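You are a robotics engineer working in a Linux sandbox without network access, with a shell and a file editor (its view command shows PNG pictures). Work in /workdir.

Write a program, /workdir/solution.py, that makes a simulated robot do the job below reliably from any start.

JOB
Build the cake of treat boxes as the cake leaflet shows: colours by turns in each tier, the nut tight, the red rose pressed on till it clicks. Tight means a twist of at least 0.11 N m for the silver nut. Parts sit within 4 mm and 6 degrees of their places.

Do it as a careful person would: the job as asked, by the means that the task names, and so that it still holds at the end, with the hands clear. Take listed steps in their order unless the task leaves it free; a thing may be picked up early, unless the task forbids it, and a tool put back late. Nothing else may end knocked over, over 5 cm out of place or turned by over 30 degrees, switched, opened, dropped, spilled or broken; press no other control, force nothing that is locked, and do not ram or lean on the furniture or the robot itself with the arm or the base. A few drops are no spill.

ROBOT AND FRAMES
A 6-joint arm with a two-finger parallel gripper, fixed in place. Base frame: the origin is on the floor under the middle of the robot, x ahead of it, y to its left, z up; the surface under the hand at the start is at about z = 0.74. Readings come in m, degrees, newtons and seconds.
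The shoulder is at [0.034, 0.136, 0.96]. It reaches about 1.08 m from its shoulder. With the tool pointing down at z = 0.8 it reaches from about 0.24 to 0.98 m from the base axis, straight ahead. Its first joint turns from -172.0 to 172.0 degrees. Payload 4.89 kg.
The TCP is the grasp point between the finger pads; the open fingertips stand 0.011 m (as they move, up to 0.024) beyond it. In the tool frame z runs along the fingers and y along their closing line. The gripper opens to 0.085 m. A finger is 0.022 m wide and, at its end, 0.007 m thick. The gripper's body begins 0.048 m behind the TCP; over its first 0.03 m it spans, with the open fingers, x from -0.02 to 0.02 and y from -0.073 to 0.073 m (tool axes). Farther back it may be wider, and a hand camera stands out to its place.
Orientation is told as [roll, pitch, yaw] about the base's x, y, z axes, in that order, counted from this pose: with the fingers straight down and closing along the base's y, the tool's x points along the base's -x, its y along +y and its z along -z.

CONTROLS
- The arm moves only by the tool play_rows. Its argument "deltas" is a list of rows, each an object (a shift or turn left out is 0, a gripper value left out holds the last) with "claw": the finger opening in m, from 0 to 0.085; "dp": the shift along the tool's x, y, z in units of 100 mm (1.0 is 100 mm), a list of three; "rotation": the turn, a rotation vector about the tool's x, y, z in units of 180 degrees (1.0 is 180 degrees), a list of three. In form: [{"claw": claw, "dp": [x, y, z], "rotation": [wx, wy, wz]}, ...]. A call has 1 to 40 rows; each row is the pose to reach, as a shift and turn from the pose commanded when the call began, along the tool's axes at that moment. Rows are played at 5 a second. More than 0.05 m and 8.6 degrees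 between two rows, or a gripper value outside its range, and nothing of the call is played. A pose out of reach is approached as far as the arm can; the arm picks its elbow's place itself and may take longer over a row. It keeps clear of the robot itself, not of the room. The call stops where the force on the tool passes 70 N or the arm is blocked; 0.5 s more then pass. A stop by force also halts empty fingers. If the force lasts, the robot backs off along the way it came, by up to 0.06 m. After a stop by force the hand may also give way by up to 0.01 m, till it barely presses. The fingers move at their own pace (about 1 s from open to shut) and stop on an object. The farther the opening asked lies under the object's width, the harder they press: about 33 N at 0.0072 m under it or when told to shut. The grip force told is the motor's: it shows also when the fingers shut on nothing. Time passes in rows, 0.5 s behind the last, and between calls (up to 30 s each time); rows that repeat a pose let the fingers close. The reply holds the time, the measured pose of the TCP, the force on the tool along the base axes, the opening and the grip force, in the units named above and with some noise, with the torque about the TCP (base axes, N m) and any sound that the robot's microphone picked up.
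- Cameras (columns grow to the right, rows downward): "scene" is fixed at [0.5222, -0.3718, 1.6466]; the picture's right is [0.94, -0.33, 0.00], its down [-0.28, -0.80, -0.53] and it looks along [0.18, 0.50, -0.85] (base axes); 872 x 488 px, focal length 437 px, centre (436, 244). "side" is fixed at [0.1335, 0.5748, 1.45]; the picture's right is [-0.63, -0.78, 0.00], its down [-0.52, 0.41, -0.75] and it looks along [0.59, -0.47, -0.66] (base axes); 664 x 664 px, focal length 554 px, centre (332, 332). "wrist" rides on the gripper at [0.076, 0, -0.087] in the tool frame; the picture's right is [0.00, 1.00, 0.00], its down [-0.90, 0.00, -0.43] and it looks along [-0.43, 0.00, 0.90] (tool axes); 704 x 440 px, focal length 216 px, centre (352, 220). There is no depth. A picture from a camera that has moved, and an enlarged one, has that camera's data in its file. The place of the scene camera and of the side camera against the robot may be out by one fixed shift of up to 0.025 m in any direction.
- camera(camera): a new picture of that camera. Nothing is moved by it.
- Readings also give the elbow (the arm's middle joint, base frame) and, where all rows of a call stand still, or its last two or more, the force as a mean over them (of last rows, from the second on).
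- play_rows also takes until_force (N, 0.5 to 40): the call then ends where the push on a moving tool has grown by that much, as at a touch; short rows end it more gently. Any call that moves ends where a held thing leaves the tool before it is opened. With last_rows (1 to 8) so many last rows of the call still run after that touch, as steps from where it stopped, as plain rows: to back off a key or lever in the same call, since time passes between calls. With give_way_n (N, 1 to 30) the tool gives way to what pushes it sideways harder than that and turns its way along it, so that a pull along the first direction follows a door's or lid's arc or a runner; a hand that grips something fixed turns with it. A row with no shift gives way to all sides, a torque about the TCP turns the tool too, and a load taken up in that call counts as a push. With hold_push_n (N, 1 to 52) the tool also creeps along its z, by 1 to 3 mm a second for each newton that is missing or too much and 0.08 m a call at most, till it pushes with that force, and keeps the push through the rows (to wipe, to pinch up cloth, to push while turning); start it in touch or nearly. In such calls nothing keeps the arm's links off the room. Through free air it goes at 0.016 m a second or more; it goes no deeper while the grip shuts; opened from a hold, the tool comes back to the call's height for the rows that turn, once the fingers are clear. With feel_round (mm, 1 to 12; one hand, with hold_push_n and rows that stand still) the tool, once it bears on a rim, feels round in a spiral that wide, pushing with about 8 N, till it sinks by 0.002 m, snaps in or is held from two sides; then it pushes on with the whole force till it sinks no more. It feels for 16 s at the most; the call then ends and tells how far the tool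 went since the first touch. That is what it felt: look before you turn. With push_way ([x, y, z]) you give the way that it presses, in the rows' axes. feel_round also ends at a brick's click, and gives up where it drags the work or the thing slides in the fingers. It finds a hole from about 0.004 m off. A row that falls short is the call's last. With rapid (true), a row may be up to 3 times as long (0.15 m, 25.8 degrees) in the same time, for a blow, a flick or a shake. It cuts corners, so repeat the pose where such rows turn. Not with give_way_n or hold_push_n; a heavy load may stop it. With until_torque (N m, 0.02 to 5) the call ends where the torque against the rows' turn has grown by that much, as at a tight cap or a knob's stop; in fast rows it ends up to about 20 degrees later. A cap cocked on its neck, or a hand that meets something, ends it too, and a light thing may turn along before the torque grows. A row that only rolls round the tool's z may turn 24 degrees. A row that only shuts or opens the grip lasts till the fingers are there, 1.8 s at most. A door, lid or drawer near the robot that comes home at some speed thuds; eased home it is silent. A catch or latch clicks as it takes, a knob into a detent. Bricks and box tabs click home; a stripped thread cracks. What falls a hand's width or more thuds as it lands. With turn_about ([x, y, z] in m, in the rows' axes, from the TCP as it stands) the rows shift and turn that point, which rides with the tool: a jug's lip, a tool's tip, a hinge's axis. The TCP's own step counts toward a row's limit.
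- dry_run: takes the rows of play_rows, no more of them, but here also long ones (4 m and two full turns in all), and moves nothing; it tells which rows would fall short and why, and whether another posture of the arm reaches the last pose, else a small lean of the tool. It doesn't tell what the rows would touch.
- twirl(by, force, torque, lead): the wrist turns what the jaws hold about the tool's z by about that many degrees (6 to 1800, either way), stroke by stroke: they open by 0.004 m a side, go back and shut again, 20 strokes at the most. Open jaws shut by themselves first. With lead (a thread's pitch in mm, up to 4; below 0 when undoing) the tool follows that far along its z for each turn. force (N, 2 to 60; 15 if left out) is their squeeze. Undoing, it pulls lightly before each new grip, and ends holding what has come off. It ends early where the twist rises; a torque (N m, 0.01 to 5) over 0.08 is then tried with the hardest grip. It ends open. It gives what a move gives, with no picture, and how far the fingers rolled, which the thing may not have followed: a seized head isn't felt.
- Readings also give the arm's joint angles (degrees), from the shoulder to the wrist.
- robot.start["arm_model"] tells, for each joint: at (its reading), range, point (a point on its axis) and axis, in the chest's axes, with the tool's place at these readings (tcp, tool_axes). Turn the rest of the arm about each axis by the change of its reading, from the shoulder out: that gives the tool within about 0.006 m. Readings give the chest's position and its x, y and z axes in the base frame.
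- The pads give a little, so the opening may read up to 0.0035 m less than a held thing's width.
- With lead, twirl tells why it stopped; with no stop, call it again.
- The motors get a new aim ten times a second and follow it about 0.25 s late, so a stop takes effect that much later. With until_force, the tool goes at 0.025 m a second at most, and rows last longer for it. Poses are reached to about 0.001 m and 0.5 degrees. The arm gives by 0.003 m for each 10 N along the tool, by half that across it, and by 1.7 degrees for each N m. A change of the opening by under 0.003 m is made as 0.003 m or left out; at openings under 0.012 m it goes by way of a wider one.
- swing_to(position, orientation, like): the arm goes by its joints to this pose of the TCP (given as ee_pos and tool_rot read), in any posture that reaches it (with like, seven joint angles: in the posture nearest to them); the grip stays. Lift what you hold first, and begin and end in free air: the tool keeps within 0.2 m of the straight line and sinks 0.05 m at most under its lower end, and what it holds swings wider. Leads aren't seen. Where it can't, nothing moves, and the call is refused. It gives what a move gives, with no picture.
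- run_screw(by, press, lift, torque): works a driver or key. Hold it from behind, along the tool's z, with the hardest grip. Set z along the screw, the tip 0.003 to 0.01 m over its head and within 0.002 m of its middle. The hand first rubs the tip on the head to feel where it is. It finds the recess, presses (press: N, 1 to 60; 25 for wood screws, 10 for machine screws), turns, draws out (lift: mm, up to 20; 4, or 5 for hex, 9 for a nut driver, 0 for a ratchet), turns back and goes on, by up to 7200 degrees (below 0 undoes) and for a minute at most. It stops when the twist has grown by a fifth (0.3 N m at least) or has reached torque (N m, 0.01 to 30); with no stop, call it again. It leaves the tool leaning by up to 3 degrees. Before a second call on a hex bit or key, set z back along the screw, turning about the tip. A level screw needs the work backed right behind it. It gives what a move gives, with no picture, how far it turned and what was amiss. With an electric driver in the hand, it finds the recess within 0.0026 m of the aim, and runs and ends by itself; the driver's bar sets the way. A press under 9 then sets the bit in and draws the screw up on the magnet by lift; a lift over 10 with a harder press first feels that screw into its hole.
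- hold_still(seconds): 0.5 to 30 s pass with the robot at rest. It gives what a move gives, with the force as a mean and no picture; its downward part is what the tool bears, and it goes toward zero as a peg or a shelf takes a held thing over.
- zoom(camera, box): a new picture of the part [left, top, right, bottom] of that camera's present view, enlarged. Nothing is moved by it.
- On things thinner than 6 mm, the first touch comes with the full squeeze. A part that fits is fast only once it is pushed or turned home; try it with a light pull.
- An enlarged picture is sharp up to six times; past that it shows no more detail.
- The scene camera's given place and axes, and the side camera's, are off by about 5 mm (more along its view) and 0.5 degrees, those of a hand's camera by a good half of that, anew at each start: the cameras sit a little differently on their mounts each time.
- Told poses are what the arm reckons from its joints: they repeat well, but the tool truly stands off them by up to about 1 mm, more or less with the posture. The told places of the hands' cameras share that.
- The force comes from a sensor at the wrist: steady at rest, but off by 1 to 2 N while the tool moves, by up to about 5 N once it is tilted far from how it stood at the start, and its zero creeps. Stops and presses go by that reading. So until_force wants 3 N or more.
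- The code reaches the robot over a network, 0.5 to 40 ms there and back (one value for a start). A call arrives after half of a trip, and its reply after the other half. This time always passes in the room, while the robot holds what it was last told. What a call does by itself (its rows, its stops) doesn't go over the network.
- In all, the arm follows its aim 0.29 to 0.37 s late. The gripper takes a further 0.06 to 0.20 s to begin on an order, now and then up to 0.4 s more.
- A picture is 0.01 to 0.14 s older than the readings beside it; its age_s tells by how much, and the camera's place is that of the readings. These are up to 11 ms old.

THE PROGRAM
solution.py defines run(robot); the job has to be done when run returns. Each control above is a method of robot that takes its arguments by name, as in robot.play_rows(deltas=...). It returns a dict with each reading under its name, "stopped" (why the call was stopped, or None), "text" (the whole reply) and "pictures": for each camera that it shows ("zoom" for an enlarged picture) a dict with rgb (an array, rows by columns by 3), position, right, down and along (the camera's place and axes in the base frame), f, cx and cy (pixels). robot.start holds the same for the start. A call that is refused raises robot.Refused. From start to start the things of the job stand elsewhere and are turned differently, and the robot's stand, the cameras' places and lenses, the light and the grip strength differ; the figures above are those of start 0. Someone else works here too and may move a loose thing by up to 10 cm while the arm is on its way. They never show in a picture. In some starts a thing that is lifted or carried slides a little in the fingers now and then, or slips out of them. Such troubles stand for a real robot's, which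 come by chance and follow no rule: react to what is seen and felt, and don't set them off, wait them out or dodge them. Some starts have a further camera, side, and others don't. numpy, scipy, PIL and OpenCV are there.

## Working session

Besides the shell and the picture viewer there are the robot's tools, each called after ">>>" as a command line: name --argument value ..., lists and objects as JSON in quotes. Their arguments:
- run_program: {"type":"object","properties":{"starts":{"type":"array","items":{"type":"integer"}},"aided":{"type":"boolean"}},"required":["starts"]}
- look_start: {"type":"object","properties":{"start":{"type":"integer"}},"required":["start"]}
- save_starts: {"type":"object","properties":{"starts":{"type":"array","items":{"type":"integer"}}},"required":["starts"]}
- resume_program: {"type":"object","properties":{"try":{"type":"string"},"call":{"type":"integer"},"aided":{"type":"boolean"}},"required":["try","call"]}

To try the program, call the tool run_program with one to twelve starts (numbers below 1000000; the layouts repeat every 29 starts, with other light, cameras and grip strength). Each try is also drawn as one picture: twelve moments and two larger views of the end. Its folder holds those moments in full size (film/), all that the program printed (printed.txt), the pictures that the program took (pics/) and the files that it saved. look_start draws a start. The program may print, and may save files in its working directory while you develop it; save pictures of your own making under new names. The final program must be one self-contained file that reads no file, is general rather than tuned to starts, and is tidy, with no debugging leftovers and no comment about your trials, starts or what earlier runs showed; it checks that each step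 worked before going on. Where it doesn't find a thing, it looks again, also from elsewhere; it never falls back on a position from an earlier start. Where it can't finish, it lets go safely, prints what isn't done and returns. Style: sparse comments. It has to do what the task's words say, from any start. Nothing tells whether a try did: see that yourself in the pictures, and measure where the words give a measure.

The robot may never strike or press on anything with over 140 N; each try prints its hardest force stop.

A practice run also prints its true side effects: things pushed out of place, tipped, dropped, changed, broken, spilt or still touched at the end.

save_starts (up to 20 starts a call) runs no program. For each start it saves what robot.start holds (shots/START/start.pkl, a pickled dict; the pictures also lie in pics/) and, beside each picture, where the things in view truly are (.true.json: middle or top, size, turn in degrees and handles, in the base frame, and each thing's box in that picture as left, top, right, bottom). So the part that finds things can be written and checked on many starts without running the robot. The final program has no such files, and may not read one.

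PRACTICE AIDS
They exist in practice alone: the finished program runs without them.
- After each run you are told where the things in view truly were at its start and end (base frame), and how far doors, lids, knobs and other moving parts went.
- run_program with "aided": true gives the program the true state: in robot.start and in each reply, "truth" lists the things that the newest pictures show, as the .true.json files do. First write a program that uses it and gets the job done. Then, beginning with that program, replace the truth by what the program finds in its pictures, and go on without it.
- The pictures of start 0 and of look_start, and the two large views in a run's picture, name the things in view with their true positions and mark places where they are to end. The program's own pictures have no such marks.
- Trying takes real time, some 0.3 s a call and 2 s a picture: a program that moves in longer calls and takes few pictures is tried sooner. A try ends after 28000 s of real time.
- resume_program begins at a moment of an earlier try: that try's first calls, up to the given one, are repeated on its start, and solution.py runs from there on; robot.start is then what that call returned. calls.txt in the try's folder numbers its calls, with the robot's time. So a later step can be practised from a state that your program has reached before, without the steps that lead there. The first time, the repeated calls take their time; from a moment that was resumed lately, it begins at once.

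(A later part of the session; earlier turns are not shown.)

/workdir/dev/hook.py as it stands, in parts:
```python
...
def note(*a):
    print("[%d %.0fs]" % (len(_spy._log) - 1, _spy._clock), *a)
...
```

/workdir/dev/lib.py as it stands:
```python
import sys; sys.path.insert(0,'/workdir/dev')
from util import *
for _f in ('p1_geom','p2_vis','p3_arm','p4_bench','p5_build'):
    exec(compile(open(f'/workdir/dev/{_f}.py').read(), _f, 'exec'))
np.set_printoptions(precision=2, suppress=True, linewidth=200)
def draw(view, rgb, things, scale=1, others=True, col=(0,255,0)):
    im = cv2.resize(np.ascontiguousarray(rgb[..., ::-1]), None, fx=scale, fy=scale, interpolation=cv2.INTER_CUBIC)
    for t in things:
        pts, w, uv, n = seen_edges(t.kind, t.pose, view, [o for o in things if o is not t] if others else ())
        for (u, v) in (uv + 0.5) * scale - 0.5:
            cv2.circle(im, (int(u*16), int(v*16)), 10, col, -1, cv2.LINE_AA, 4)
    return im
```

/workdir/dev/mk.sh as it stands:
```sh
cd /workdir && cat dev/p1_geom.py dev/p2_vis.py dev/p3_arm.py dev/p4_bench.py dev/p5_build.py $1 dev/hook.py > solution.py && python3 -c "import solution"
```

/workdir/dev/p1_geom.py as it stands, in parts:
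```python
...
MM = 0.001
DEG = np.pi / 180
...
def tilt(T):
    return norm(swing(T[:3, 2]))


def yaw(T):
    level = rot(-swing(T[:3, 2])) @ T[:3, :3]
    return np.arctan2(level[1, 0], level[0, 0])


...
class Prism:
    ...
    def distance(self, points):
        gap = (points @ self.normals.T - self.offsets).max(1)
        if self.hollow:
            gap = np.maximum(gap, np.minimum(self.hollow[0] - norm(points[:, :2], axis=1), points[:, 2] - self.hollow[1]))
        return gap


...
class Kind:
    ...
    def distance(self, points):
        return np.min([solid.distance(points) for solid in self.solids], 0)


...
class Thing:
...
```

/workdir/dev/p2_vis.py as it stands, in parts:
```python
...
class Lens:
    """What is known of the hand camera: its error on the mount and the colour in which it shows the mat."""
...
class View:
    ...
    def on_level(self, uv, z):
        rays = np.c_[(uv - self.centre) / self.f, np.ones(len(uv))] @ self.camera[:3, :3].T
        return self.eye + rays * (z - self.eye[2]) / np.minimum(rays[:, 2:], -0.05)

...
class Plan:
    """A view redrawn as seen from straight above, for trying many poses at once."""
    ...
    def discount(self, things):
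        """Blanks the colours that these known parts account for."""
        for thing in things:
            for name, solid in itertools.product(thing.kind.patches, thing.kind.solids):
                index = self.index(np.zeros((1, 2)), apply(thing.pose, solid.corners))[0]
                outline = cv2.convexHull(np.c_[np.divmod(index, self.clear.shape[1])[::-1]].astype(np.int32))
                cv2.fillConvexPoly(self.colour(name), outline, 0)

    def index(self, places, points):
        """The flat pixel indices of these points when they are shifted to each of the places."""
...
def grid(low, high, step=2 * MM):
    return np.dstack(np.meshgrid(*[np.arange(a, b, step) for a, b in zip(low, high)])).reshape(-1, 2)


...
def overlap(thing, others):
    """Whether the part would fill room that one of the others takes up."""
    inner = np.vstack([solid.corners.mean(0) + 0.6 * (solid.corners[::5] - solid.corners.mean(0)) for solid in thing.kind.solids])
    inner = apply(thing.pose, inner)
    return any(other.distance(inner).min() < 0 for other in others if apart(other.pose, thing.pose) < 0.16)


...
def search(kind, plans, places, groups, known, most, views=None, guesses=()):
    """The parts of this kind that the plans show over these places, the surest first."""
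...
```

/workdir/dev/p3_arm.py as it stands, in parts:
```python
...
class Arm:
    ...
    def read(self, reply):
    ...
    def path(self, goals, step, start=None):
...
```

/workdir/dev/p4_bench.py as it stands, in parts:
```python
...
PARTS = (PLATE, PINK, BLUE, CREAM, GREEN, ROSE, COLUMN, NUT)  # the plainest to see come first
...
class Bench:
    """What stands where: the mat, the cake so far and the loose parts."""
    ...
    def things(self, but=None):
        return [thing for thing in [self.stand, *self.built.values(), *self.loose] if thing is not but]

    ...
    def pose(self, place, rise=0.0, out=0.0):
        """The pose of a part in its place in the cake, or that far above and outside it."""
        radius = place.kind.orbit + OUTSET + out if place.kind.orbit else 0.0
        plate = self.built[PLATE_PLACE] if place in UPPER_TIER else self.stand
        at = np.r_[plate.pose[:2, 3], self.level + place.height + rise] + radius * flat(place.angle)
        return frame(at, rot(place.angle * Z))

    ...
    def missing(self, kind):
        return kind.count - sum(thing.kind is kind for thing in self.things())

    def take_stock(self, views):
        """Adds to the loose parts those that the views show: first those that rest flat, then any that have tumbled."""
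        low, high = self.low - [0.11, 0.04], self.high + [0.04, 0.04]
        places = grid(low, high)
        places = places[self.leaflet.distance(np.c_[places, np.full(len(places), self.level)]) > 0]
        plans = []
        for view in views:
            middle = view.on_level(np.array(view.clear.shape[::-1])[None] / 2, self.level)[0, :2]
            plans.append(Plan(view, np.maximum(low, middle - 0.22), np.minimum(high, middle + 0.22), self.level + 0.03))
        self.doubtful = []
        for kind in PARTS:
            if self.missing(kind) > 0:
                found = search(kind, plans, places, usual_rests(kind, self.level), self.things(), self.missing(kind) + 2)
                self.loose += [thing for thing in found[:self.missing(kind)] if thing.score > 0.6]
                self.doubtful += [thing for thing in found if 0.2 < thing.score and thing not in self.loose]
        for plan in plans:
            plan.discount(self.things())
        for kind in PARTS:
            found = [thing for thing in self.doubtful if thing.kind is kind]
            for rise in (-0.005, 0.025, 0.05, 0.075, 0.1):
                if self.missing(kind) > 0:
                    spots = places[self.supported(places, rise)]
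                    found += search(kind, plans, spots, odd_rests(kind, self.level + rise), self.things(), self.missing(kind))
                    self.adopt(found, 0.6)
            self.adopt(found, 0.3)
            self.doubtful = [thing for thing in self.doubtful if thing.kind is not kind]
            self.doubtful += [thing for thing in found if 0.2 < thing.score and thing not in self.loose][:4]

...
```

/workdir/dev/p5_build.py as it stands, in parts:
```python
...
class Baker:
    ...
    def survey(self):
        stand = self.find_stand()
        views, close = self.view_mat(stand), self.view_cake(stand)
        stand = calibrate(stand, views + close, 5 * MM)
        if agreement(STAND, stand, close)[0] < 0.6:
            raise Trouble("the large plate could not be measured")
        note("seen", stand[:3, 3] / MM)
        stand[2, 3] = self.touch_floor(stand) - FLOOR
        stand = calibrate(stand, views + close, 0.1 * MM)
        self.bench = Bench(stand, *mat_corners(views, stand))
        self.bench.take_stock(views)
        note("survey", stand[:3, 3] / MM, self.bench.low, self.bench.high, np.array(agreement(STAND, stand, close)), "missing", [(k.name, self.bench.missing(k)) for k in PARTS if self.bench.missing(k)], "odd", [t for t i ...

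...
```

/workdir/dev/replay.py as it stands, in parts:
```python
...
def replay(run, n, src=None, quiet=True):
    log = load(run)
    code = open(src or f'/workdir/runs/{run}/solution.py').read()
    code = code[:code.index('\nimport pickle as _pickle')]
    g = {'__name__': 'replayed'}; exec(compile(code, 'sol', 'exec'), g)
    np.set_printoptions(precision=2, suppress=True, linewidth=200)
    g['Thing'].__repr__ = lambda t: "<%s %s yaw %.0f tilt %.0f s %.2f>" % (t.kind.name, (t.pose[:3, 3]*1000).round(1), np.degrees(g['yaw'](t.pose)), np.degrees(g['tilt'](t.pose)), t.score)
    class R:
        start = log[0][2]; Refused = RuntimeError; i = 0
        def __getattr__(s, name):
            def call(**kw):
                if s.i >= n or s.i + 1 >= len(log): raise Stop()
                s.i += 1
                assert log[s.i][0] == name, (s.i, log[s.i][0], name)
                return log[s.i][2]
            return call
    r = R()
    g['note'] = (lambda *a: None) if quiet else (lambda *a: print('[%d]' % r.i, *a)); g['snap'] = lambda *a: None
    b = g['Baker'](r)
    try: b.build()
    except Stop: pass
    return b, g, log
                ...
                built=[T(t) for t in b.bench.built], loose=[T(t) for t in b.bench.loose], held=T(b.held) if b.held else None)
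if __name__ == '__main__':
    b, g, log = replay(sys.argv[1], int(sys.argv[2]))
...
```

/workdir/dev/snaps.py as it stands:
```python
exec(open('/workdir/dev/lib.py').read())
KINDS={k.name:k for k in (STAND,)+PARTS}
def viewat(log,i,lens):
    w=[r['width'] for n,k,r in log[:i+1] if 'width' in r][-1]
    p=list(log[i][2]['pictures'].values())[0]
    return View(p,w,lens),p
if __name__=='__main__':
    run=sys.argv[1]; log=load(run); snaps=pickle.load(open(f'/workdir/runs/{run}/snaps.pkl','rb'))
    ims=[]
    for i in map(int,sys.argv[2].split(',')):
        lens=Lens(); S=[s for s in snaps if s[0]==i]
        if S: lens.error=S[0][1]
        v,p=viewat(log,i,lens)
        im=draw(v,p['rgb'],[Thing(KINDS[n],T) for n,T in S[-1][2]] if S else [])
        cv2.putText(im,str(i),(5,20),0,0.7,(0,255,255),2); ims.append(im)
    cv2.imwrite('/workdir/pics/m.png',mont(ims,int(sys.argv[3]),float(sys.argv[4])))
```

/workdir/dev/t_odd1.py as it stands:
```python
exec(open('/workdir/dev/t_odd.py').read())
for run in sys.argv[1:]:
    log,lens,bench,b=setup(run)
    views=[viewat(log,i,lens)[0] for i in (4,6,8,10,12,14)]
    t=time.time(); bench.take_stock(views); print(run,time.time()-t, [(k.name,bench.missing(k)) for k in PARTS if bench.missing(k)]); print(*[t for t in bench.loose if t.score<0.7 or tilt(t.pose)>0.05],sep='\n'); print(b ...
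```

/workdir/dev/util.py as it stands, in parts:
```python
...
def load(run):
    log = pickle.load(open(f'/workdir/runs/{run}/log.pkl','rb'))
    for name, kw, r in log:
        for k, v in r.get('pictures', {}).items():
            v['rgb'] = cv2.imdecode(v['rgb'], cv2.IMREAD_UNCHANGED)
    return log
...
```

```bash
cd /workdir; python3 - <<'E'
s=open('dev/p4_bench.py').read()
s=s[:s.index('    def take_stock')]+'''    def berths(self, kind, places, rise):
        """Those of the places where a part could rest this far above the mat, on the ground or on other things."""
        points = np.c_[places, np.full(len(places), self.level + rise + 6 * MM)]
        gap = np.full(len(places), np.inf)
        for thing in self.things() + [self.leaflet]:
            near = norm(points - thing.middle, axis=1) < thing.kind.radius + 0.02
            gap[near] = np.minimum(gap[near], thing.distance(points[near]))
        return places[(gap > 0) & ((gap < 0.02) | (rise <= 0)) & (self.leaflet.distance(points) > 0.02 * (rise > 0))]

    def adopt(self, found, least):
        """Lists the surest of these as loose parts, as far as any are missing."""
        found.sort(key=lambda thing: -thing.score)
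        for thing in found:
            if thing.score > least and self.missing(thing.kind) > 0 and not overlap(thing, self.things()):
                self.loose.append(thing)

    def take_stock(self, views, dropped=False):
        """Adds to the loose parts those that the views show: first those that rest flat, then any that have tumbled."""
        low, high = self.low - [0.11, 0.04], self.high + [0.04, 0.04]
        places, plans, found = grid(low, high), [], {kind: [] for kind in PARTS}
        for view in views:
            middle = view.on_level(np.array(view.clear.shape[::-1])[None] / 2, self.level)[0, :2]
            plans.append(Plan(view, np.maximum(low, middle - 0.22), np.minimum(high, middle + 0.22), self.level + 0.03))
        passes = [(usual_rests, 0), (odd_rests, -0.005)] + [(odd_rests, rise) for rise in (0.025, 0.05, 0.075, 0.1)] * dropped
        for rests, rise in passes:
            for kind in PARTS:
                if self.missing(kind) > 0:
                    found[kind] += search(kind, plans, self.berths(kind, places, rise), rests(kind, self.level + rise),
                                          self.things(), self.missing(kind) + 2)
                    self.adopt(found[kind], 0.6)
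            for plan in plans:
                plan.discount(self.things())
        self.doubtful = []
        for kind in PARTS:
            self.adopt(found[kind], 0.35)
            self.doubtful += [thing for thing in found[kind] if thing.score > 0.2 and not overlap(thing, self.things())][:3]
'''
s=s.replace("def berths(self, kind, places, rise)","def berths(self, places, rise)").replace("self.berths(kind, places, rise)","self.berths(places, rise)")
open('dev/p4_bench.py','w').write(s)
s=open('dev/p5_build.py').read()
s=s.replace("            bench.take_stock(views)\n            note(\"stock\"","            bench.take_stock(views, dropped=True)\n            note(\"stock\"")
open('dev/p5_build.py','w').write(s)
E
cat > dev/t_odd.py <<'E'
exec(open('/workdir/dev/snaps.py').read().split("if __name__")[0])
import time
Thing.__repr__ = lambda t: "<%s %s yaw %.0f tilt %.0f s %.2f>" % (t.kind.name, (t.pose[:3, 3] / MM).round(1), yaw(t.pose) / DEG, tilt(t.pose) / DEG, t.score)
from replay import replay
def setup(run,n=22):
    c=f'/workdir/runs/{run}/setup.pkl'
    if not os.path.exists(c):
        b,g,log=replay(run,n)
        pickle.dump((b.arm.lens.error,b.arm.lens.mat,b.bench.stand.pose,b.bench.low,b.bench.high),open(c,'wb'))
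    e,m,st,lo,hi=pickle.load(open(c,'rb'))
    lens=Lens(); lens.error=e; lens.mat=m
    return load(run),lens,Bench(st,lo,hi),None
E
python3 dev/t_odd1.py 013_start1 013_start2; sh dev/mk.sh
```

```text
013_start1 53.919184923172 []
<silver nut [531.9 -38.  744.7] yaw -82 tilt 41 s 0.78>
[<column [ 839.1 -223.3  757.6] yaw -69 tilt 90 s 0.44>, <column [ 766.3 -102.8  757.5] yaw 180 tilt 90 s 0.28>, <column [ 497.8 -438.4  751.7] yaw 2 tilt 4 s 0.24>, <silver nut [708.1 -81.1 741.8] yaw 1 tilt 6 s 0.44>, <silver nut [751.3 367.  751.8] yaw -6 tilt 23 s 0.42>, <silver nut [707.2 103.8 756.1] yaw -169 tilt 63 s 0.40>]
013_start2 52.67229723930359 []
<small cream box [ 581.3 -221.1  748.3] yaw 171 tilt 0 s 0.68>
<silver nut [431.6 -20.9 744.2] yaw -101 tilt 43 s 0.79>
[<column [ 357.2 -401.5  761.3] yaw 0 tilt 100 s 0.65>, <column [ 762.4 -235.4  757.7] yaw -78 tilt 90 s 0.37>, <column [464.4 136.1 762.9] yaw -95 tilt 98 s 0.29>, <silver nut [610.7 154.8 757.1] yaw -159 tilt 65 s 0.41>, <silver nut [649.3 166.2 751.8] yaw -159 tilt 54 s 0.39>, <silver nut [626.1 252.6 755.7] yaw -147 tilt 90 s 0.38>]
```

>>> run_program --starts '[4,5,6,7,11,13,14,15]'

```text
start 4: the program ran to its end; ended at 896 s after 408 calls; force stops 0; side effects: none; picture: runs/014_start4/film.png
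truly, at the start (base frame, m): cake column middle [0.544, 0.142, 0.771], turned -90.0 degrees; small cake plate middle [0.753, -0.152, 0.775], turned -154.0 degrees; large blue wedge box middle [0.778, 0.243, 0.777], turned -173.0 degrees; large pink wedge box middle [0.614, 0.225, 0.777], turned -160.0 degrees; large blue wedge box middle [0.504, 0.215, 0.777], turned 31.0 degrees; large pink wedge box middle [0.778, 0.333, 0.777], turned 176.0 degrees; large blue wedge box middle [0.674, 0.335, 0.777], turned -170.0 degrees; large pink wedge box middle [0.508, 0.386, 0.777], turned -68.0 degrees; large blue wedge box middle [0.802, 0.43, 0.777], turned 84.0 degrees; large pink wedge box middle [0.647, 0.432, 0.777], turned 148.0 degrees; small green wedge box middle [0.637, -0.094, 0.772], turned 6.0 degrees; small cream wedge box middle [0.64, -0.174, 0.772], turned 171.0 degrees; small green wedge box middle [0.671, -0.276, 0.772], turned 66.0 degrees; small cream wedge box middle [0.549, -0.076, 0.772], turned 20.0 degrees; small green wedge box middle [0.488, -0.191, 0.772], turned 63.0 degrees; small cream wedge box middle [0.499, -0.265, 0.772], turned 120.0 degrees
truly, at the end (base frame, m): cake column middle [0.697, 0.081, 0.797], turned -93.0 degrees; small cake plate middle [0.697, 0.081, 0.844], turned -129.0 degrees; large blue wedge box middle [0.697, 0.127, 0.803], turned 90.0 degrees; large pink wedge box middle [0.729, 0.113, 0.803], turned 45.0 degrees; large blue wedge box middle [0.65, 0.081, 0.803], turned 179.0 degrees; large pink wedge box middle [0.664, 0.113, 0.803], turned 134.0 degrees; large blue wedge box middle [0.697, 0.034, 0.803], turned -91.0 degrees; large pink wedge box middle [0.664, 0.047, 0.803], turned -136.0 degrees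; large blue wedge box middle [0.744, 0.08, 0.803], turned 0.0 degrees; large pink wedge box middle [0.73, 0.048, 0.803], turned -45.0 degrees; small green wedge box middle [0.723, 0.096, 0.844], turned 29.0 degrees; small cream wedge box middle [0.67, 0.065, 0.844], turned -150.0 degrees; small green wedge box middle [0.697, 0.05, 0.844], turned -90.0 degrees; small cream wedge box middle [0.697, 0.111, 0.844], turned 88.0 degrees; small green wedge box middle [0.67, 0.097, 0.844], turned 147.0 degrees; small cream wedge box middle [0.724, 0.066, 0.844], turned -30.0 degrees

start 5: the program ran to its end; ended at 878 s after 409 calls; force stops 0; side effects: none; picture: runs/014_start5/film.png
truly, at the start (base frame, m): cake column middle [0.653, 0.1, 0.771], turned 178.0 degrees; small cake plate middle [0.854, -0.152, 0.775], turned -90.0 degrees; large blue wedge box middle [0.934, 0.18, 0.777], turned 90.0 degrees; large pink wedge box middle [0.774, 0.191, 0.777], turned 171.0 degrees; large blue wedge box middle [0.67, 0.193, 0.777], turned -177.0 degrees; large pink wedge box middle [0.878, 0.284, 0.777], turned 176.0 degrees; large blue wedge box middle [0.774, 0.286, 0.777], turned -170.0 degrees; large pink wedge box middle [0.611, 0.287, 0.777], turned -161.0 degrees; large blue wedge box middle [0.907, 0.378, 0.777], turned -63.0 degrees; large pink wedge box middle [0.689, 0.386, 0.777], turned -20.0 degrees; small green wedge box middle [0.74, -0.134, 0.772], turned -173.0 degrees; small cream wedge box middle [0.77, -0.267, 0.772], turned 171.0 degrees; small green wedge box middle [0.839, -0.298, 0.772], turned 146.0 degrees; small cream wedge box middle [0.655, -0.135, 0.772], turned 176.0 degrees; small green wedge box middle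 [0.631, -0.22, 0.772], turned 145.0 degrees; small cream wedge box middle [0.635, -0.31, 0.772], turned -157.0 degrees
truly, at the end (base frame, m): cake column middle [0.797, 0.03, 0.797], turned 170.0 degrees; small cake plate middle [0.797, 0.03, 0.844], turned -83.0 degrees; large blue wedge box middle [0.796, -0.017, 0.803], turned -92.0 degrees; large pink wedge box middle [0.83, 0.062, 0.803], turned 45.0 degrees; large blue wedge box middle [0.798, 0.076, 0.803], turned 90.0 degrees; large pink wedge box middle [0.764, 0.062, 0.803], turned 135.0 degrees; large blue wedge box middle [0.75, 0.03, 0.803], turned 180.0 degrees; large pink wedge box middle [0.763, -0.003, 0.803], turned -135.0 degrees; large blue wedge box middle [0.843, 0.03, 0.803], turned 0.0 degrees; large pink wedge box middle [0.83, -0.003, 0.803], turned -46.0 degrees; small green wedge box middle [0.824, 0.045, 0.844], turned 30.0 degrees; small cream wedge box middle [0.769, 0.015, 0.844], turned -150.0 degrees; small green wedge box middle [0.797, -0.001, 0.844], turned -90.0 degrees; small cream wedge box middle [0.797, 0.061, 0.844], turned 90.0 degrees; small green wedge box middle [0.77, 0.046, 0.844], turned 150.0 degrees; small cream wedge box middle [0.824, 0.014, 0.844], turned -28.0 degrees

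start 6: the program ran to its end; ended at 982 s after 452 calls; force stops 0; side effects: none; picture: runs/014_start6/film.png
truly, at the start (base frame, m): cake column middle [0.642, 0.195, 0.771], turned 175.0 degrees; small cake plate middle [0.944, -0.115, 0.775], turned -163.0 degrees; large blue wedge box middle [0.928, 0.243, 0.777], turned -173.0 degrees; large pink wedge box middle [0.824, 0.241, 0.777], turned 171.0 degrees; large blue wedge box middle [0.667, 0.265, 0.777], turned 86.0 degrees; large pink wedge box middle [0.928, 0.334, 0.777], turned 176.0 degrees; large blue wedge box middle [0.824, 0.336, 0.777], turned -170.0 degrees; large pink wedge box middle [0.719, 0.386, 0.777], turned -51.0 degrees; large blue wedge box middle [0.99, 0.446, 0.777], turned -142.0 degrees; large pink wedge box middle [0.857, 0.445, 0.777], turned -136.0 degrees; small green wedge box middle [0.79, -0.084, 0.772], turned -173.0 degrees; small cream wedge box middle [0.79, -0.173, 0.772], turned 171.0 degrees; small green wedge box middle [0.868, -0.243, 0.772], turned -125.0 degrees; small cream wedge box middle [0.685, -0.049, 0.772], turned -22.0 degrees; small green wedge box middle [0.709, -0.135, 0.772], turned -149.0 degrees; small cream wedge box middle [0.743, -0.261, 0.772], turned -2.0 degrees
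truly, at the end (base frame, m): cake column middle [0.847, 0.08, 0.797], turned 154.0 degrees; small cake plate middle [0.847, 0.08, 0.844], turned -159.0 degrees; large blue wedge box middle [0.851, 0.127, 0.803], turned 84.0 degrees; large pink wedge box middle [0.883, 0.11, 0.803], turned 38.0 degrees; large blue wedge box middle [0.842, 0.035, 0.803], turned -97.0 degrees; large pink wedge box middle [0.817, 0.117, 0.803], turned 128.0 degrees; large blue wedge box middle [0.802, 0.086, 0.803], turned 173.0 degrees; large pink wedge box middle [0.81, 0.051, 0.803], turned -142.0 degrees; large blue wedge box middle [0.893, 0.077, 0.803], turned -6.0 degrees; large pink wedge box middle [0.876, 0.044, 0.803], turned -52.0 degrees; small green wedge box middle [0.875, 0.093, 0.844], turned 23.0 degrees; small cream wedge box middle [0.819, 0.067, 0.844], turned -156.0 degrees; small green wedge box middle [0.844, 0.049, 0.844], turned -97.0 degrees; small cream wedge box middle [0.85, 0.111, 0.844], turned 82.0 degrees; small green wedge box middle [0.822, 0.098, 0.844], turned 143.0 degrees; small cream wedge box middle [0.871, 0.061, 0.844], turned -38.0 degrees

start 7: the program ran to its end; ended at 821 s after 375 calls; force stops 0; side effects: none; picture: runs/014_start7/film.png
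truly, at the start (base frame, m): cake column middle [0.478, 0.119, 0.761], turned -54.0 degrees; small cake plate middle [0.778, -0.218, 0.775], turned 148.0 degrees; large blue wedge box middle [0.778, 0.193, 0.777], turned -173.0 degrees; large pink wedge box middle [0.674, 0.191, 0.777], turned 171.0 degrees; large blue wedge box middle [0.499, 0.208, 0.777], turned 6.0 degrees; large pink wedge box middle [0.778, 0.283, 0.777], turned 176.0 degrees; large blue wedge box middle [0.674, 0.285, 0.777], turned -170.0 degrees; large pink wedge box middle [0.517, 0.303, 0.777], turned 105.0 degrees; large blue wedge box middle [0.778, 0.375, 0.777], turned 171.0 degrees; large pink wedge box middle [0.674, 0.376, 0.777], turned -177.0 degrees; small green wedge box middle [0.616, -0.163, 0.772], turned -178.0 degrees; small cream wedge box middle [0.657, -0.242, 0.772], turned 103.0 degrees; small green wedge box middle [0.61, -0.345, 0.772], turned 15.0 degrees; small cream wedge box middle [0.555, -0.135, 0.772], turned 176.0 degrees; small green wedge box middle [0.536, -0.245, 0.772], turned 138.0 degrees; small cream wedge box middle [0.533, -0.328, 0.772], turned 84.0 degrees
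truly, at the end (base frame, m): cake column middle [0.697, 0.03, 0.797], turned -47.0 degrees; small cake plate middle [0.697, 0.03, 0.844], turned 168.0 degrees; large blue wedge box middle [0.697, 0.077, 0.803], turned 90.0 degrees; large pink wedge box middle [0.73, 0.063, 0.803], turned 45.0 degrees; large blue wedge box middle [0.65, 0.031, 0.803], turned 179.0 degrees; large pink wedge box middle [0.664, 0.062, 0.803], turned 135.0 degrees; large blue wedge box middle [0.698, -0.017, 0.803], turned -90.0 degrees; large pink wedge box middle [0.664, -0.003, 0.803], turned -135.0 degrees; large blue wedge box middle [0.744, 0.03, 0.803], turned 0.0 degrees; large pink wedge box middle [0.73, -0.002, 0.803], turned -45.0 degrees; small green wedge box middle [0.724, 0.045, 0.844], turned 30.0 degrees; small cream wedge box middle [0.669, 0.014, 0.844], turned -150.0 degrees; small green wedge box middle [0.697, -0.001, 0.844], turned -89.0 degrees; small cream wedge box middle [0.696, 0.061, 0.844], turned 90.0 degrees; small green wedge box middle [0.669, 0.045, 0.844], turned 150.0 degrees; small cream wedge box middle [0.724, 0.014, 0.844], turned -30.0 degrees

start 11: the program ran to its end; ended at 892 s after 409 calls; force stops 0; side effects: none; picture: runs/014_start11/film.png
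truly, at the start (base frame, m): cake column middle [0.688, 0.409, 0.771], turned -163.0 degrees; small cake plate middle [0.889, -0.211, 0.775], turned -79.0 degrees; large blue wedge box middle [0.891, 0.234, 0.777], turned 36.0 degrees; large pink wedge box middle [0.774, 0.241, 0.777], turned 171.0 degrees; large blue wedge box middle [0.613, 0.218, 0.777], turned 177.0 degrees; large pink wedge box middle [0.878, 0.334, 0.777], turned 176.0 degrees; large blue wedge box middle [0.774, 0.336, 0.777], turned -170.0 degrees; large pink wedge box middle [0.615, 0.378, 0.777], turned 173.0 degrees; large blue wedge box middle [0.878, 0.425, 0.777], turned 171.0 degrees; large pink wedge box middle [0.774, 0.427, 0.777], turned -177.0 degrees; small green wedge box middle [0.721, -0.098, 0.772], turned 0.0 degrees; small cream wedge box middle [0.67, -0.191, 0.772], turned 64.0 degrees; small green wedge box middle [0.768, -0.26, 0.772], turned 129.0 degrees; small cream wedge box middle [0.655, -0.085, 0.772], turned 176.0 degrees; small green wedge box middle [0.575, -0.185, 0.769], turned 142.0 degrees; small cream wedge box middle [0.655, -0.276, 0.772], turned -103.0 degrees
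truly, at the end (base frame, m): cake column middle [0.797, 0.081, 0.797], turned 164.0 degrees; small cake plate middle [0.797, 0.08, 0.844], turned -69.0 degrees; large blue wedge box middle [0.798, 0.128, 0.803], turned 89.0 degrees; large pink wedge box middle [0.829, 0.113, 0.803], turned 44.0 degrees; large blue wedge box middle [0.75, 0.082, 0.803], turned 179.0 degrees; large pink wedge box middle [0.764, 0.114, 0.803], turned 134.0 degrees; large blue wedge box middle [0.795, 0.035, 0.803], turned -91.0 degrees; large pink wedge box middle [0.764, 0.05, 0.803], turned -137.0 degrees; large blue wedge box middle [0.842, 0.08, 0.803], turned -1.0 degrees; large pink wedge box middle [0.829, 0.048, 0.803], turned -46.0 degrees; small green wedge box middle [0.825, 0.095, 0.844], turned 29.0 degrees; small cream wedge box middle [0.77, 0.065, 0.844], turned -151.0 degrees; small green wedge box middle [0.771, 0.096, 0.844], turned 149.0 degrees; small cream wedge box middle [0.797, 0.111, 0.844], turned 89.0 degrees; small green wedge box middle [0.797, 0.049, 0.844], turned -91.0 degrees; small cream wedge box middle [0.823, 0.065, 0.844], turned -30.0 degrees

start 13: the program ran to its end; ended at 1102 s after 497 calls; force stops 0; side effects: none; picture: runs/014_start13/film.png
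truly, at the start (base frame, m): cake column middle [0.563, 0.319, 0.749], turned 88.0 degrees; small cake plate middle [0.897, -0.244, 0.775], turned 111.0 degrees; large blue wedge box middle [0.878, 0.193, 0.777], turned -173.0 degrees; large pink wedge box middle [0.774, 0.191, 0.777], turned 171.0 degrees; large blue wedge box middle [0.609, 0.19, 0.777], turned -48.0 degrees; large pink wedge box middle [0.904, 0.285, 0.777], turned -1.0 degrees; large blue wedge box middle [0.774, 0.286, 0.777], turned -170.0 degrees; large pink wedge box middle [0.663, 0.309, 0.777], turned 35.0 degrees; large blue wedge box middle [0.878, 0.375, 0.777], turned 171.0 degrees; large pink wedge box middle [0.774, 0.377, 0.777], turned -177.0 degrees; small green wedge box middle [0.74, -0.134, 0.772], turned -173.0 degrees; small cream wedge box middle [0.74, -0.223, 0.772], turned 171.0 degrees; small green wedge box middle [0.74, -0.311, 0.772], turned -177.0 degrees; small cream wedge box middle [0.669, -0.166, 0.772], turned 2.0 degrees; small green wedge box middle [0.571, -0.221, 0.769], turned -147.0 degrees; small cream wedge box middle [0.677, -0.326, 0.772], turned 176.0 degrees
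truly, at the end (base frame, m): small cake plate middle [0.797, 0.03, 0.844], turned 130.0 degrees; large blue wedge box middle [0.797, 0.077, 0.803], turned 90.0 degrees; large pink wedge box middle [0.829, 0.063, 0.803], turned 46.0 degrees; large blue wedge box middle [0.75, 0.03, 0.803], turned -180.0 degrees; large pink wedge box middle [0.763, -0.003, 0.803], turned -135.0 degrees; large blue wedge box middle [0.797, -0.015, 0.803], turned -90.0 degrees; large pink wedge box middle [0.764, 0.064, 0.803], turned 134.0 degrees; large blue wedge box middle [0.843, 0.031, 0.803], turned 0.0 degrees; large pink wedge box middle [0.829, -0.001, 0.803], turned -45.0 degrees; small green wedge box middle [0.824, 0.046, 0.844], turned 30.0 degrees; small cream wedge box middle [0.77, 0.014, 0.844], turned -150.0 degrees; small green wedge box middle [0.769, 0.045, 0.844], turned 150.0 degrees; small cream wedge box middle [0.796, 0.061, 0.844], turned 90.0 degrees; small green wedge box middle [0.797, -0.001, 0.844], turned -90.0 degrees; small cream wedge box middle [0.824, 0.015, 0.844], turned -30.0 degrees; silver nut middle [0.797, 0.03, 0.875], turned -83.0 degrees

start 14: the program ran to its end; ended at 959 s after 434 calls; force stops 0; side effects: none; picture: runs/014_start14/film.png
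truly, at the start (base frame, m): cake column middle [0.595, 0.246, 0.771], turned -43.0 degrees; small cake plate middle [0.889, -0.134, 0.775], turned -119.0 degrees; large blue wedge box middle [0.878, 0.243, 0.777], turned -173.0 degrees; large pink wedge box middle [0.774, 0.241, 0.777], turned 171.0 degrees; large blue wedge box middle [0.67, 0.242, 0.777], turned -177.0 degrees; large pink wedge box middle [0.878, 0.333, 0.777], turned 176.0 degrees; large blue wedge box middle [0.774, 0.335, 0.777], turned -170.0 degrees; large pink wedge box middle [0.67, 0.329, 0.777], turned -100.0 degrees; large blue wedge box middle [0.878, 0.425, 0.777], turned 171.0 degrees; large pink wedge box middle [0.764, 0.444, 0.777], turned -63.0 degrees; small green wedge box middle [0.74, -0.085, 0.772], turned -173.0 degrees; small cream wedge box middle [0.74, -0.174, 0.772], turned 171.0 degrees; small green wedge box middle [0.77, -0.279, 0.772], turned 38.0 degrees; small cream wedge box middle [0.623, -0.045, 0.772], turned 51.0 degrees; small green wedge box middle [0.599, -0.205, 0.772], turned -16.0 degrees; small cream wedge box middle [0.601, -0.287, 0.772], turned 106.0 degrees
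truly, at the end (base frame, m): cake column middle [0.797, 0.08, 0.797], turned -62.0 degrees; small cake plate middle [0.796, 0.08, 0.844], turned -108.0 degrees; large blue wedge box middle [0.797, 0.126, 0.803], turned 90.0 degrees; large pink wedge box middle [0.829, 0.113, 0.803], turned 45.0 degrees; large blue wedge box middle [0.75, 0.079, 0.803], turned 180.0 degrees; large pink wedge box middle [0.764, 0.047, 0.803], turned -136.0 degrees; large blue wedge box middle [0.797, 0.034, 0.803], turned -90.0 degrees; large pink wedge box middle [0.764, 0.112, 0.803], turned 135.0 degrees; large blue wedge box middle [0.843, 0.08, 0.803], turned 0.0 degrees; large pink wedge box middle [0.83, 0.046, 0.803], turned -46.0 degrees; small green wedge box middle [0.824, 0.096, 0.844], turned 30.0 degrees; small cream wedge box middle [0.769, 0.064, 0.844], turned -151.0 degrees; small green wedge box middle [0.796, 0.049, 0.844], turned -90.0 degrees; small cream wedge box middle [0.797, 0.111, 0.844], turned 90.0 degrees; small green wedge box middle [0.77, 0.096, 0.844], turned 150.0 degrees; small cream wedge box middle [0.823, 0.064, 0.844], turned -30.0 degrees

start 15: the program ran to its end; ended at 839 s after 378 calls; force stops 0; side effects: none; picture: runs/014_start15/film.png
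truly, at the start (base frame, m): cake column middle [0.491, 0.084, 0.771], turned 109.0 degrees; small cake plate middle [0.761, -0.222, 0.775], turned 131.0 degrees; large blue wedge box middle [0.778, 0.143, 0.777], turned -173.0 degrees; large pink wedge box middle [0.674, 0.141, 0.777], turned 171.0 degrees; large blue wedge box middle [0.558, 0.183, 0.777], turned -167.0 degrees; large pink wedge box middle [0.807, 0.236, 0.777], turned 14.0 degrees; large blue wedge box middle [0.674, 0.236, 0.777], turned -170.0 degrees; large pink wedge box middle [0.556, 0.308, 0.777], turned -94.0 degrees; large blue wedge box middle [0.778, 0.325, 0.777], turned 171.0 degrees; large pink wedge box middle [0.674, 0.327, 0.777], turned -177.0 degrees; small green wedge box middle [0.606, -0.177, 0.772], turned -107.0 degrees; small cream wedge box middle [0.64, -0.273, 0.772], turned 171.0 degrees; small green wedge box middle [0.682, -0.348, 0.772], turned 81.0 degrees; small cream wedge box middle [0.49, -0.182, 0.772], turned -115.0 degrees; small green wedge box middle [0.473, -0.313, 0.768], turned 20.0 degrees; small cream wedge box middle [0.564, -0.371, 0.772], turned -47.0 degrees
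truly, at the end (base frame, m): cake column middle [0.697, -0.02, 0.797], turned 119.0 degrees; small cake plate middle [0.697, -0.019, 0.844], turned 145.0 degrees; large blue wedge box middle [0.701, 0.027, 0.803], turned 85.0 degrees; large pink wedge box middle [0.732, 0.011, 0.803], turned 41.0 degrees; large blue wedge box middle [0.651, -0.016, 0.803], turned 175.0 degrees; large pink wedge box middle [0.662, -0.05, 0.803], turned -139.0 degrees; large blue wedge box middle [0.693, -0.066, 0.803], turned -95.0 degrees; large pink wedge box middle [0.667, 0.016, 0.803], turned 130.0 degrees; large blue wedge box middle [0.744, -0.023, 0.803], turned -4.0 degrees; large pink wedge box middle [0.728, -0.055, 0.803], turned -50.0 degrees; small green wedge box middle [0.725, -0.006, 0.844], turned 26.0 degrees; small cream wedge box middle [0.669, -0.033, 0.844], turned -154.0 degrees; small green wedge box middle [0.671, -0.002, 0.844], turned 145.0 degrees; small cream wedge box middle [0.7, 0.012, 0.844], turned 84.0 degrees; small green wedge box middle [0.695, -0.049, 0.844], turned -93.0 degrees; small cream wedge box middle [0.723, -0.038, 0.844], turned -35.0 degrees
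```

```bash
cd /workdir; cat > dev/sum.py <<'E'
import sys,re,glob
for d in sorted(glob.glob(f'/workdir/runs/{sys.argv[1]}*'),key=lambda s:int(s.split('start')[-1])):
    print('==',d.split('/')[-1]); W=int(sys.argv[2]) if len(sys.argv)>2 else 200
    rests=[]
    for l in open(d+'/out.txt'):
        l=l.rstrip()
        if ' spot ' in l:
            m=re.search(r'spot (\w+) (-?[\d.]+)',l)
            if m[1]=='False' and float(m[2])>=0.7: continue
            l=l[:l.find('>')+1]
        if 'gripped True' in l or ' seen ' in l or 'twirl None' in l or 'twist at the wrist rose' in l or 'STOPPED play_rows stopped in row' in l and 'torque grew' in l or 'SOUND snap' in l: continue
        if ' inspect ' in l:
            v=[float(x) for x in re.findall(r'-?\d+\.\d*',l.split('inspect')[1])]
            if max(map(abs,v[:3]))<2.5 and max(map(abs,v[3:6]))<4 and v[6]>0.72: continue
        if ' down ' in l and 'Trying' not in l and float(l.split('down ')[1].split()[0])<2: continue
        if ' check ' in l:
            s=float(re.search(r' s (-?[\d.]+)>',l)[1]); mf=float(l.split('misfit')[1])
            if (s>0.55 and mf<2) or s<0.12: continue
        if ' stand ' in l and 'Trying' not in l:
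            v=[float(x) for x in re.findall(r'-?\d+\.\d*',l.split('stand')[1])]
            if max(map(abs,v[:2]))<1: continue
        if 'rests at' in l: rests.append(round(float(l.split('rests at ')[1].split()[0]),1)); continue
        if 'doubtful' in l: l=l[:l.index('doubtful')]
        if ' tight ' in l and 'torque grew' in l: continue
        print(l[:W])
    print('rests',rests)
E
python3 dev/sum.py 014
```

```text
== 014_start4
[22 33s] survey [696.85  81.46 748.44] [ 0.49 -0.32] [0.84 0.48] [0.82 1.02] missing [] odd [] 
[53 122s] inspect [18.7  -0.32 -2.47] [ -0.27 -23.31  -0.38] 0.89
[60 131s] check 45 <large pink box [743.6 129.1 773.2] yaw 45 tilt 0 s 0.79> misfit 2.2
[109 211s] inspect [-3.93 -2.6   1.18] [-1.43  3.25  0.96] 0.86
[109 211s] down 6.3 [0.4 0.1 0.1]
[111 214s] inspect [ 4.07  2.49 -0.69] [ 1.5  -3.38 -1.1 ] 0.93
[225 414s] down 2.8 [-0.2  1.  -0.5]
[227 416s] inspect [ 3.34  0.69 -3.91] [-0.58 -7.38 -0.15] 0.91
[234 425s] check 30 <small green box [729.3 100.3 820.4] yaw 29 tilt 0 s 0.99> misfit 2.1
[242 438s] inspect [ 2.21  0.5  -3.84] [ 0.06 -8.23  0.23] 0.9
[251 451s] check 90 <small cream box [696.7 118.7 820.4] yaw 87 tilt 0 s 0.95> misfit 3.8
Trying again: the small cream box does not sit in its place.
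[271 487s] check 90 <small cream box [697.4 120.3 819.4] yaw 87 tilt 0 s 0.75> misfit 2.4
[271 487s] stock missing [] odd [] 
[298 539s] inspect [-0.01 -0.05  0.19] [-0.1  -0.45 -4.71] 0.92
[302 545s] inspect [ 0.43  0.02 -0.4 ] [-0.63 -0.13 -1.73] 0.59
[302 545s] down 3.4 [0.  0.5 0.5]
[304 547s] inspect [-0.48 -0.09  0.33] [ 0.4  -0.09 -7.66] 0.9
[352 633s] check 150 <small green box [662.7 102.7 820. ] yaw 148 tilt 0 s 0.85> misfit 2.2
[389 862s] nut <silver nut [696.9  81.8 866.6] yaw 1 tilt 0 s 0.78> [0.83 1.02]
[405 891s] pressed 20 snap [-0.7  0.1 -1.3] [1.4 1.1 0.7]
The cake is built.
[408 896s] end, cpu 63
rests [25.0, 67.4, 124.4, 136.1]
== 014_start5
[22 34s] survey [796.52  29.44 750.2 ] [ 0.59 -0.37] [0.94 0.43] [0.88 1.02] missing [] odd [] 
[134 243s] gripped False 0.0172 [-0.4  0.3  1.2] lean 15
[136 244s] set aside <large blue box [877.5 202.4 750.2] yaw 90 tilt 0 s 1.00>
[183 323s] gripped False 0.0168 [ 0.5 -0.4  0.6] lean 15
[185 325s] set aside <large blue box [857.5 342.4 750.2] yaw -60 tilt 0 s 1.00>
[333 579s] inspect [-4.81 -0.44  0.1 ] [ 0.22  5.55 -2.14] 0.88
[333 579s] down 5.3 [ 0.2 -0.1  0.3]
[335 581s] inspect [ 7.64  0.92 -3.3 ] [  0.68 -14.58   2.29] 0.88
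[383 837s] nut <silver nut [796.7  29.6 868.6] yaw -0 tilt 0 s 0.79> [0.82 1.02]
[406 872s] pressed 20 snap [-0.7 -0.1 -1.5] [ 0.  -0.5  1.2]
The cake is built.
[409 878s] end, cpu 53
rests [25.8, 67.8, 124.6, 138.6, 138.2]
== 014_start6
[22 33s] survey [847.26  79.8  749.24] [ 0.64 -0.32] [0.99 0.47] [0.85 1.02] missing [] odd [<red rose [694.9  13.8 746.4] yaw -4 tilt 6 s 0.70>] 
[83 173s] gripped False 0.0167 [0.7 0.3 0.6] lean 15
[85 174s] set aside <large pink box [868.3 272.8 749.2] yaw 150 tilt 0 s 1.00>
[110 209s] spot False 0.01 [<large blue box [804.7 331.8 748.6] yaw -172 tilt 0 s 0.01>
[187 332s] gripped False 0.0167 [0.4 0.  0.4] lean 25
[189 333s] set aside <large blue box [848.3 352.8 749.2] yaw -150 tilt 0 s 1.00>
[213 372s] check 360 <large blue box [916.5  81.7 775.1] yaw 1 tilt 0 s 0.92> misfit 2.4
Trying again: the large blue box does not sit in its place.
[232 405s] check 180 <large blue box [780.   80.3 773.8] yaw 179 tilt 0 s 0.85> misfit 2.1
[232 405s] check 360 <large blue box [915.6  81.8 774.1] yaw 1 tilt 0 s 0.82> misfit 2.5
[232 405s] stock missing [] odd [<silver nut [650.6  65.5 747.7] yaw -2 tilt 4 s 0.85>] 
[236 442s] check 360 <large blue box [915.5  82.  774.2] yaw 1 tilt 0 s 0.83> misfit 2.7
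[288 537s] inspect [-0.05  0.43 -7.98] [-0.36 -0.5  -0.66] 0.9
[288 537s] down 8.8 [0.1 0.8 0.7]
[290 539s] inspect [ 3.24 -0.45  0.22] [ 0.26 -7.34  0.69] 0.89
[297 548s] check 90 <small cream box [847.8 117.  821.3] yaw 89 tilt 0 s 0.96> misfit 2.2
Trying again: the small cream box does not sit in its place.
[317 584s] check 30 <small green box [881.9  99.5 819.4] yaw 30 tilt 1 s 0.74> misfit 2.3
[317 584s] check 90 <small cream box [847.9 118.7 819.4] yaw 89 tilt 0 s 0.76> misfit 2.1
[317 584s] stock missing [] odd [] 
[382 691s] inspect [ 0.79  0.21 -3.92] [-0.3  -0.54 -0.16] 0.88
[382 691s] down 4.9 [1.  0.8 0.6]
[384 693s] inspect [ 2.14 -0.14 -3.79] [ 0.09 -7.12  0.53] 0.85
[391 702s] check 330 <small cream box [880.3  59.7 821.1] yaw -32 tilt 0 s 1.01> misfit 2.1
[395 712s] check 210 <small cream box [814.7  59.4 819.5] yaw -150 tilt 1 s 0.88> misfit 2.2
[395 712s] check 330 <small cream box [881.4  59.2 819.6] yaw -32 tilt 1 s 0.87> misfit 2.2
[432 943s] nut <silver nut [847.1  80.1 866.8] yaw -0 tilt 0 s 0.76> [0.86 1.02]
[448 971s] pressed 20  [-0.2  0.2 -4.2] [ 2.6  1.  11.6]
[449 975s] pressed 28 snap [ 0.8  0.1 -6.5] [-1.4  1.6 29.4]
The cake is built.
[452 982s] end, cpu 93
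rests [25.1, 67.4, 124.5, 136.6]
== 014_start7
[22 34s] survey [697.69  29.26 749.38] [ 0.49 -0.37] [0.84 0.43] [0.89 1.02] missing [] odd [] 
[288 512s] inspect [-0.48  0.77 -4.05] [-0.84 -0.43 -0.12] 0.86
[288 512s] down 4.9 [0.1 0.2 0.5]
[290 514s] inspect [ 3.04 -0.82 -3.9 ] [ 0.57 -6.89 -0.25] 0.85
[356 786s] nut <silver nut [698.   29.5 867.8] yaw 2 tilt 0 s 0.86> [0.86 1.02]
[372 815s] pressed 20 snap [-0.1  0.4 -1.4] [ 0.9 -0.1  1.1]
The cake is built.
[375 821s] end, cpu 55
rests [25.8, 67.9, 124.7, 136.7]
== 014_start11
[22 33s] survey [797.16  80.88 748.82] [ 0.59 -0.32] [0.94 0.48] [0.88 1.02] missing [] odd [<small green box [ 576.5 -180.1  743.5] yaw 144 tilt 20 s 0.85>] 
[94 181s] check 135 <large pink box [748.  128.8 774.8] yaw 134 tilt 0 s 0.90> misfit 2.0
[168 298s] gripped False 0.0173 [ 0.4 -0.3  0.6] lean 15
[170 299s] set aside <large blue box [818.2 413.9 748.8] yaw 180 tilt 0 s 1.00>
[198 344s] check 225 <large pink box [749.2  34.2 774.2] yaw -136 tilt 0 s 0.88> misfit 2.1
[233 410s] inspect [-1.1   0.02 -8.09] [ 0.26 -0.84 -0.18] 0.88
[233 410s] down 9.1 [ 0.4 -0.5  0.1]
[235 412s] inspect [ 3.16 -0.12 -0.26] [-0.11 -5.36 -0.06] 0.88
[242 420s] check 30 <small green box [832.3  97.8 820.8] yaw 30 tilt 0 s 0.93> misfit 2.2
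Trying again: the small green box does not sit in its place.
[261 453s] check 30 <small green box [832.7  98.4 820.1] yaw 30 tilt 0 s 0.90> misfit 2.0
[261 453s] stock missing [] odd [<small green box [ 576.3 -178.8  748. ] yaw 144 tilt 19 s 0.87>] 
[316 565s] spot True 0.87 [<small green box [ 576.2 -179.6  744.4] yaw 144 tilt 20 s 0.87>
[340 610s] inspect [ 2.01  0.35 -3.78] [ 0.3  -7.93 -0.1 ] 0.75
[349 625s] check 330 <small cream box [830.4  61.6 820.8] yaw -29 tilt 0 s 1.01> misfit 2.1
[390 859s] nut <silver nut [797.   81.3 866.9] yaw -1 tilt 0 s 0.77> [0.83 1.02]
[406 886s] pressed 20 snap [ 0.1  0.2 -1.6] [ 1.4 -1.   2.3]
The cake is built.
[409 892s] end, cpu 132
rests [25.3, 67.7, 124.0, 136.2]
== 014_start13
[22 34s] survey [796.16  31.24 748.99] [ 0.59 -0.37] [0.94 0.43] [0.9  1.02] missing [] odd [<small cream box [ 667.5 -323.9  752.9] yaw 174 tilt 4 s 0.79>, <red rose [576.7  47.9 762.2] yaw -180 tilt
[26 72s] spot True 0.94 [<column [540.8 321.4 745.8] yaw 65 tilt 89 s 0.94>
Trying again: the column cannot be reached.
[45 108s] check 0 <column [796.4  31.8 775. ] yaw -2 tilt 0 s 0.23> misfit 0.6
[45 108s] stock missing [] odd [<small green box [ 569.6 -220.5  758.5] yaw -148 tilt 12 s 0.69>, <column [ 505.4 -364.2  756.3] yaw 2 tilt 93 s 0.79>, <red rose [575.5  48.9 752.7] yaw -95 tilt 88 s 
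[48 146s] spot False 0.01 [<column [ 547.5 -364.   754. ] yaw 176 tilt 87 s 0.01>
[50 148s] spot False 0.47 [<column [ 412.6 -298.2  758. ] yaw 51 tilt 90 s 0.47>
[52 150s] spot False 0.25 [<column [ 404.1 -254.4  749. ] yaw -0 tilt 0 s 0.25>
[54 154s] spot True 0.17 [<column [ 434.9 -307.3  753.5] yaw 122 tilt 30 s 0.17>
[58 164s] spot True 0.86 [<column [540.7 321.6 745.3] yaw 87 tilt 89 s 0.86>
[62 174s] gripped False 0.0172 [0.6 0.2 1.4] lean 28
[64 175s] set aside <column [617.2 344.2 749. ] yaw 180 tilt 0 s 1.00>
[116 272s] inspect [13.3  -1.27 -5.8 ] [ -0.5  -14.95  -1.46] 0.86
[156 337s] down 3.2 [0.2 0.2 0. ]
[162 346s] down 2.9 [ 0.2 -0.3  0. ]
[177 368s] gripped False 0.0168 [-0.1  0.4  0.7] lean 15
[179 370s] set aside <large pink box [877.2 244.2 749. ] yaw 0 tilt 0 s 1.00>
[313 600s] check 90 <small cream box [796.9  70.3 822.4] yaw 89 tilt 5 s 0.79> misfit 3.7
Trying again: the small cream box does not sit in its place.
[333 635s] check 30 <small green box [830.2  51.1 819.3] yaw 29 tilt 1 s 0.72> misfit 2.7
[333 635s] check 90 <small cream box [797.4  70.9 819.4] yaw 89 tilt 1 s 0.72> misfit 3.3
[333 635s] stock missing [] odd [<small green box [ 572.4 -220.7  743.3] yaw -150 tilt 23 s 0.80>, <red rose [575.3  48.8 752.3] yaw -93 tilt 88 s 0.81>] 
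[388 743s] spot True 0.79 [<small green box [ 572.4 -220.7  743. ] yaw -150 tilt 23 s 0.81>
[425 812s] check 330 <small cream box [830.5  12.  819.5] yaw -30 tilt 0 s 0.75> misfit 2.0
[462 1035s] nut <silver nut [796.1  31.1 866.6] yaw -1 tilt 0 s 0.75> [0.81 1.02]
[466 1044s] spot True 0.94 [<red rose [575.   48.5 752.3] yaw -95 tilt 88 s 0.94>
[470 1055s] gripped False 0.03 [0.  0.9 1.4] lean 28
[472 1056s] set aside <red rose [617.2  64.2 749. ] yaw -30 tilt 0 s 1.00>
[494 1095s] pressed 20 snap [-0.4  0.1 -1.6] [-3.2 -0.6  2.4]
The cake is built.
[497 1102s] end, cpu 166
rests [25.1, 67.4, 124.4, 137.3]
== 014_start14
[22 35s] survey [796.14  80.04 748.62] [ 0.59 -0.32] [0.94 0.48] [0.83 1.02] missing [] odd [<red rose [580.2 105.9 751.8] yaw -91 tilt 88 s 0.71>] 
[47 115s] spot False 0.01 [<large pink box [751.4 244.4 748.1] yaw 171 tilt 0 s 0.30>
[49 117s] spot False 0.01 [<large pink box [751.8 244.4 748.2] yaw 172 tilt 0 s 0.01>
[119 230s] check 180 <large blue box [727.4  79.2 774.5] yaw 179 tilt 0 s 0.88> misfit 2.1
[176 324s] gripped False 0.0172 [-0.4  0.3  2. ] lean 15
[178 326s] set aside <large blue box [817.1 413.  748.6] yaw 180 tilt 0 s 1.00>
[279 500s] check 150 <small green box [762.5  99.9 823.7] yaw 150 tilt 6 s 0.89> misfit 5.8
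Trying again: the small green box does not sit in its place.
[299 538s] stock missing [] odd [<red rose [580.3 105.6 752.5] yaw -93 tilt 89 s 0.83>] 
[326 599s] inspect [ 1.45  0.12 -4.14] [-0.31 -7.29  0.41] 0.88
[330 605s] inspect [ 1.22 -0.16 -3.88] [-0.55 -0.38  0.86] 0.88
[330 605s] down 4.9 [-0.1  1.4  0.2]
[399 892s] nut <silver nut [796.2  80.3 867.1] yaw -1 tilt 0 s 0.86> [0.78 1.02]
[403 901s] spot True 0.93 [<red rose [580.3 106.1 752.4] yaw -93 tilt 89 s 0.93>
[407 913s] gripped False 0.0304 [-0.2 -0.8 -0.5] lean 45
[409 914s] set aside <red rose [617.1 133.  748.6] yaw -60 tilt 0 s 1.00>
[431 953s] pressed 20 snap [-0.1  0.5 -1.2] [-0.7  0.7  0.1]
The cake is built.
[434 959s] end, cpu 83
rests [25.5, 68.0, 124.0, 136.1]
== 014_start15
[22 34s] survey [697.28 -20.7  749.77] [ 0.49 -0.42] [0.84 0.37] [0.9  1.02] missing [] odd [<small green box [ 488.5 -311.6  750.6] yaw 18 tilt 22 s 0.93>] 
[220 408s] inspect [-0.96 -0.14 -8.08] [-0.26 -0.9  -0.65] 0.86
[220 408s] down 6.6 [-0.1  0.8  3.4]
[222 410s] inspect [4.16 0.29 0.09] [ 0.36 -6.96  0.92] 0.89
[237 433s] inspect [ 1.93  0.9  -3.82] [ 0.84 -7.43  2.  ] 0.82
[286 510s] spot True 0.92 [<small green box [ 488.3 -311.6  750.3] yaw 18 tilt 22 s 0.92>
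[294 531s] inspect [ 1.89  0.14 -3.88] [ 0.11 -7.66  0.13] 0.91
[301 539s] check 270 <small green box [697.7 -58.4 821.8] yaw -89 tilt 0 s 1.01> misfit 2.1
[359 806s] nut <silver nut [697.6 -20.5 868.4] yaw 1 tilt 0 s 0.89> [0.86 1.02]
[375 833s] pressed 20 snap [ 0.   0.5 -1. ] [0.9 0.1 0.2]
The cake is built.
[378 839s] end, cpu 95
rests [25.6, 67.7, 124.5, 136.5]
```

```bash
cd /workdir; python3 dev/snaps.py 014_start4 51,53,57,109,111,225,227,242,302 3 0.62
```

```text
(no output)
```

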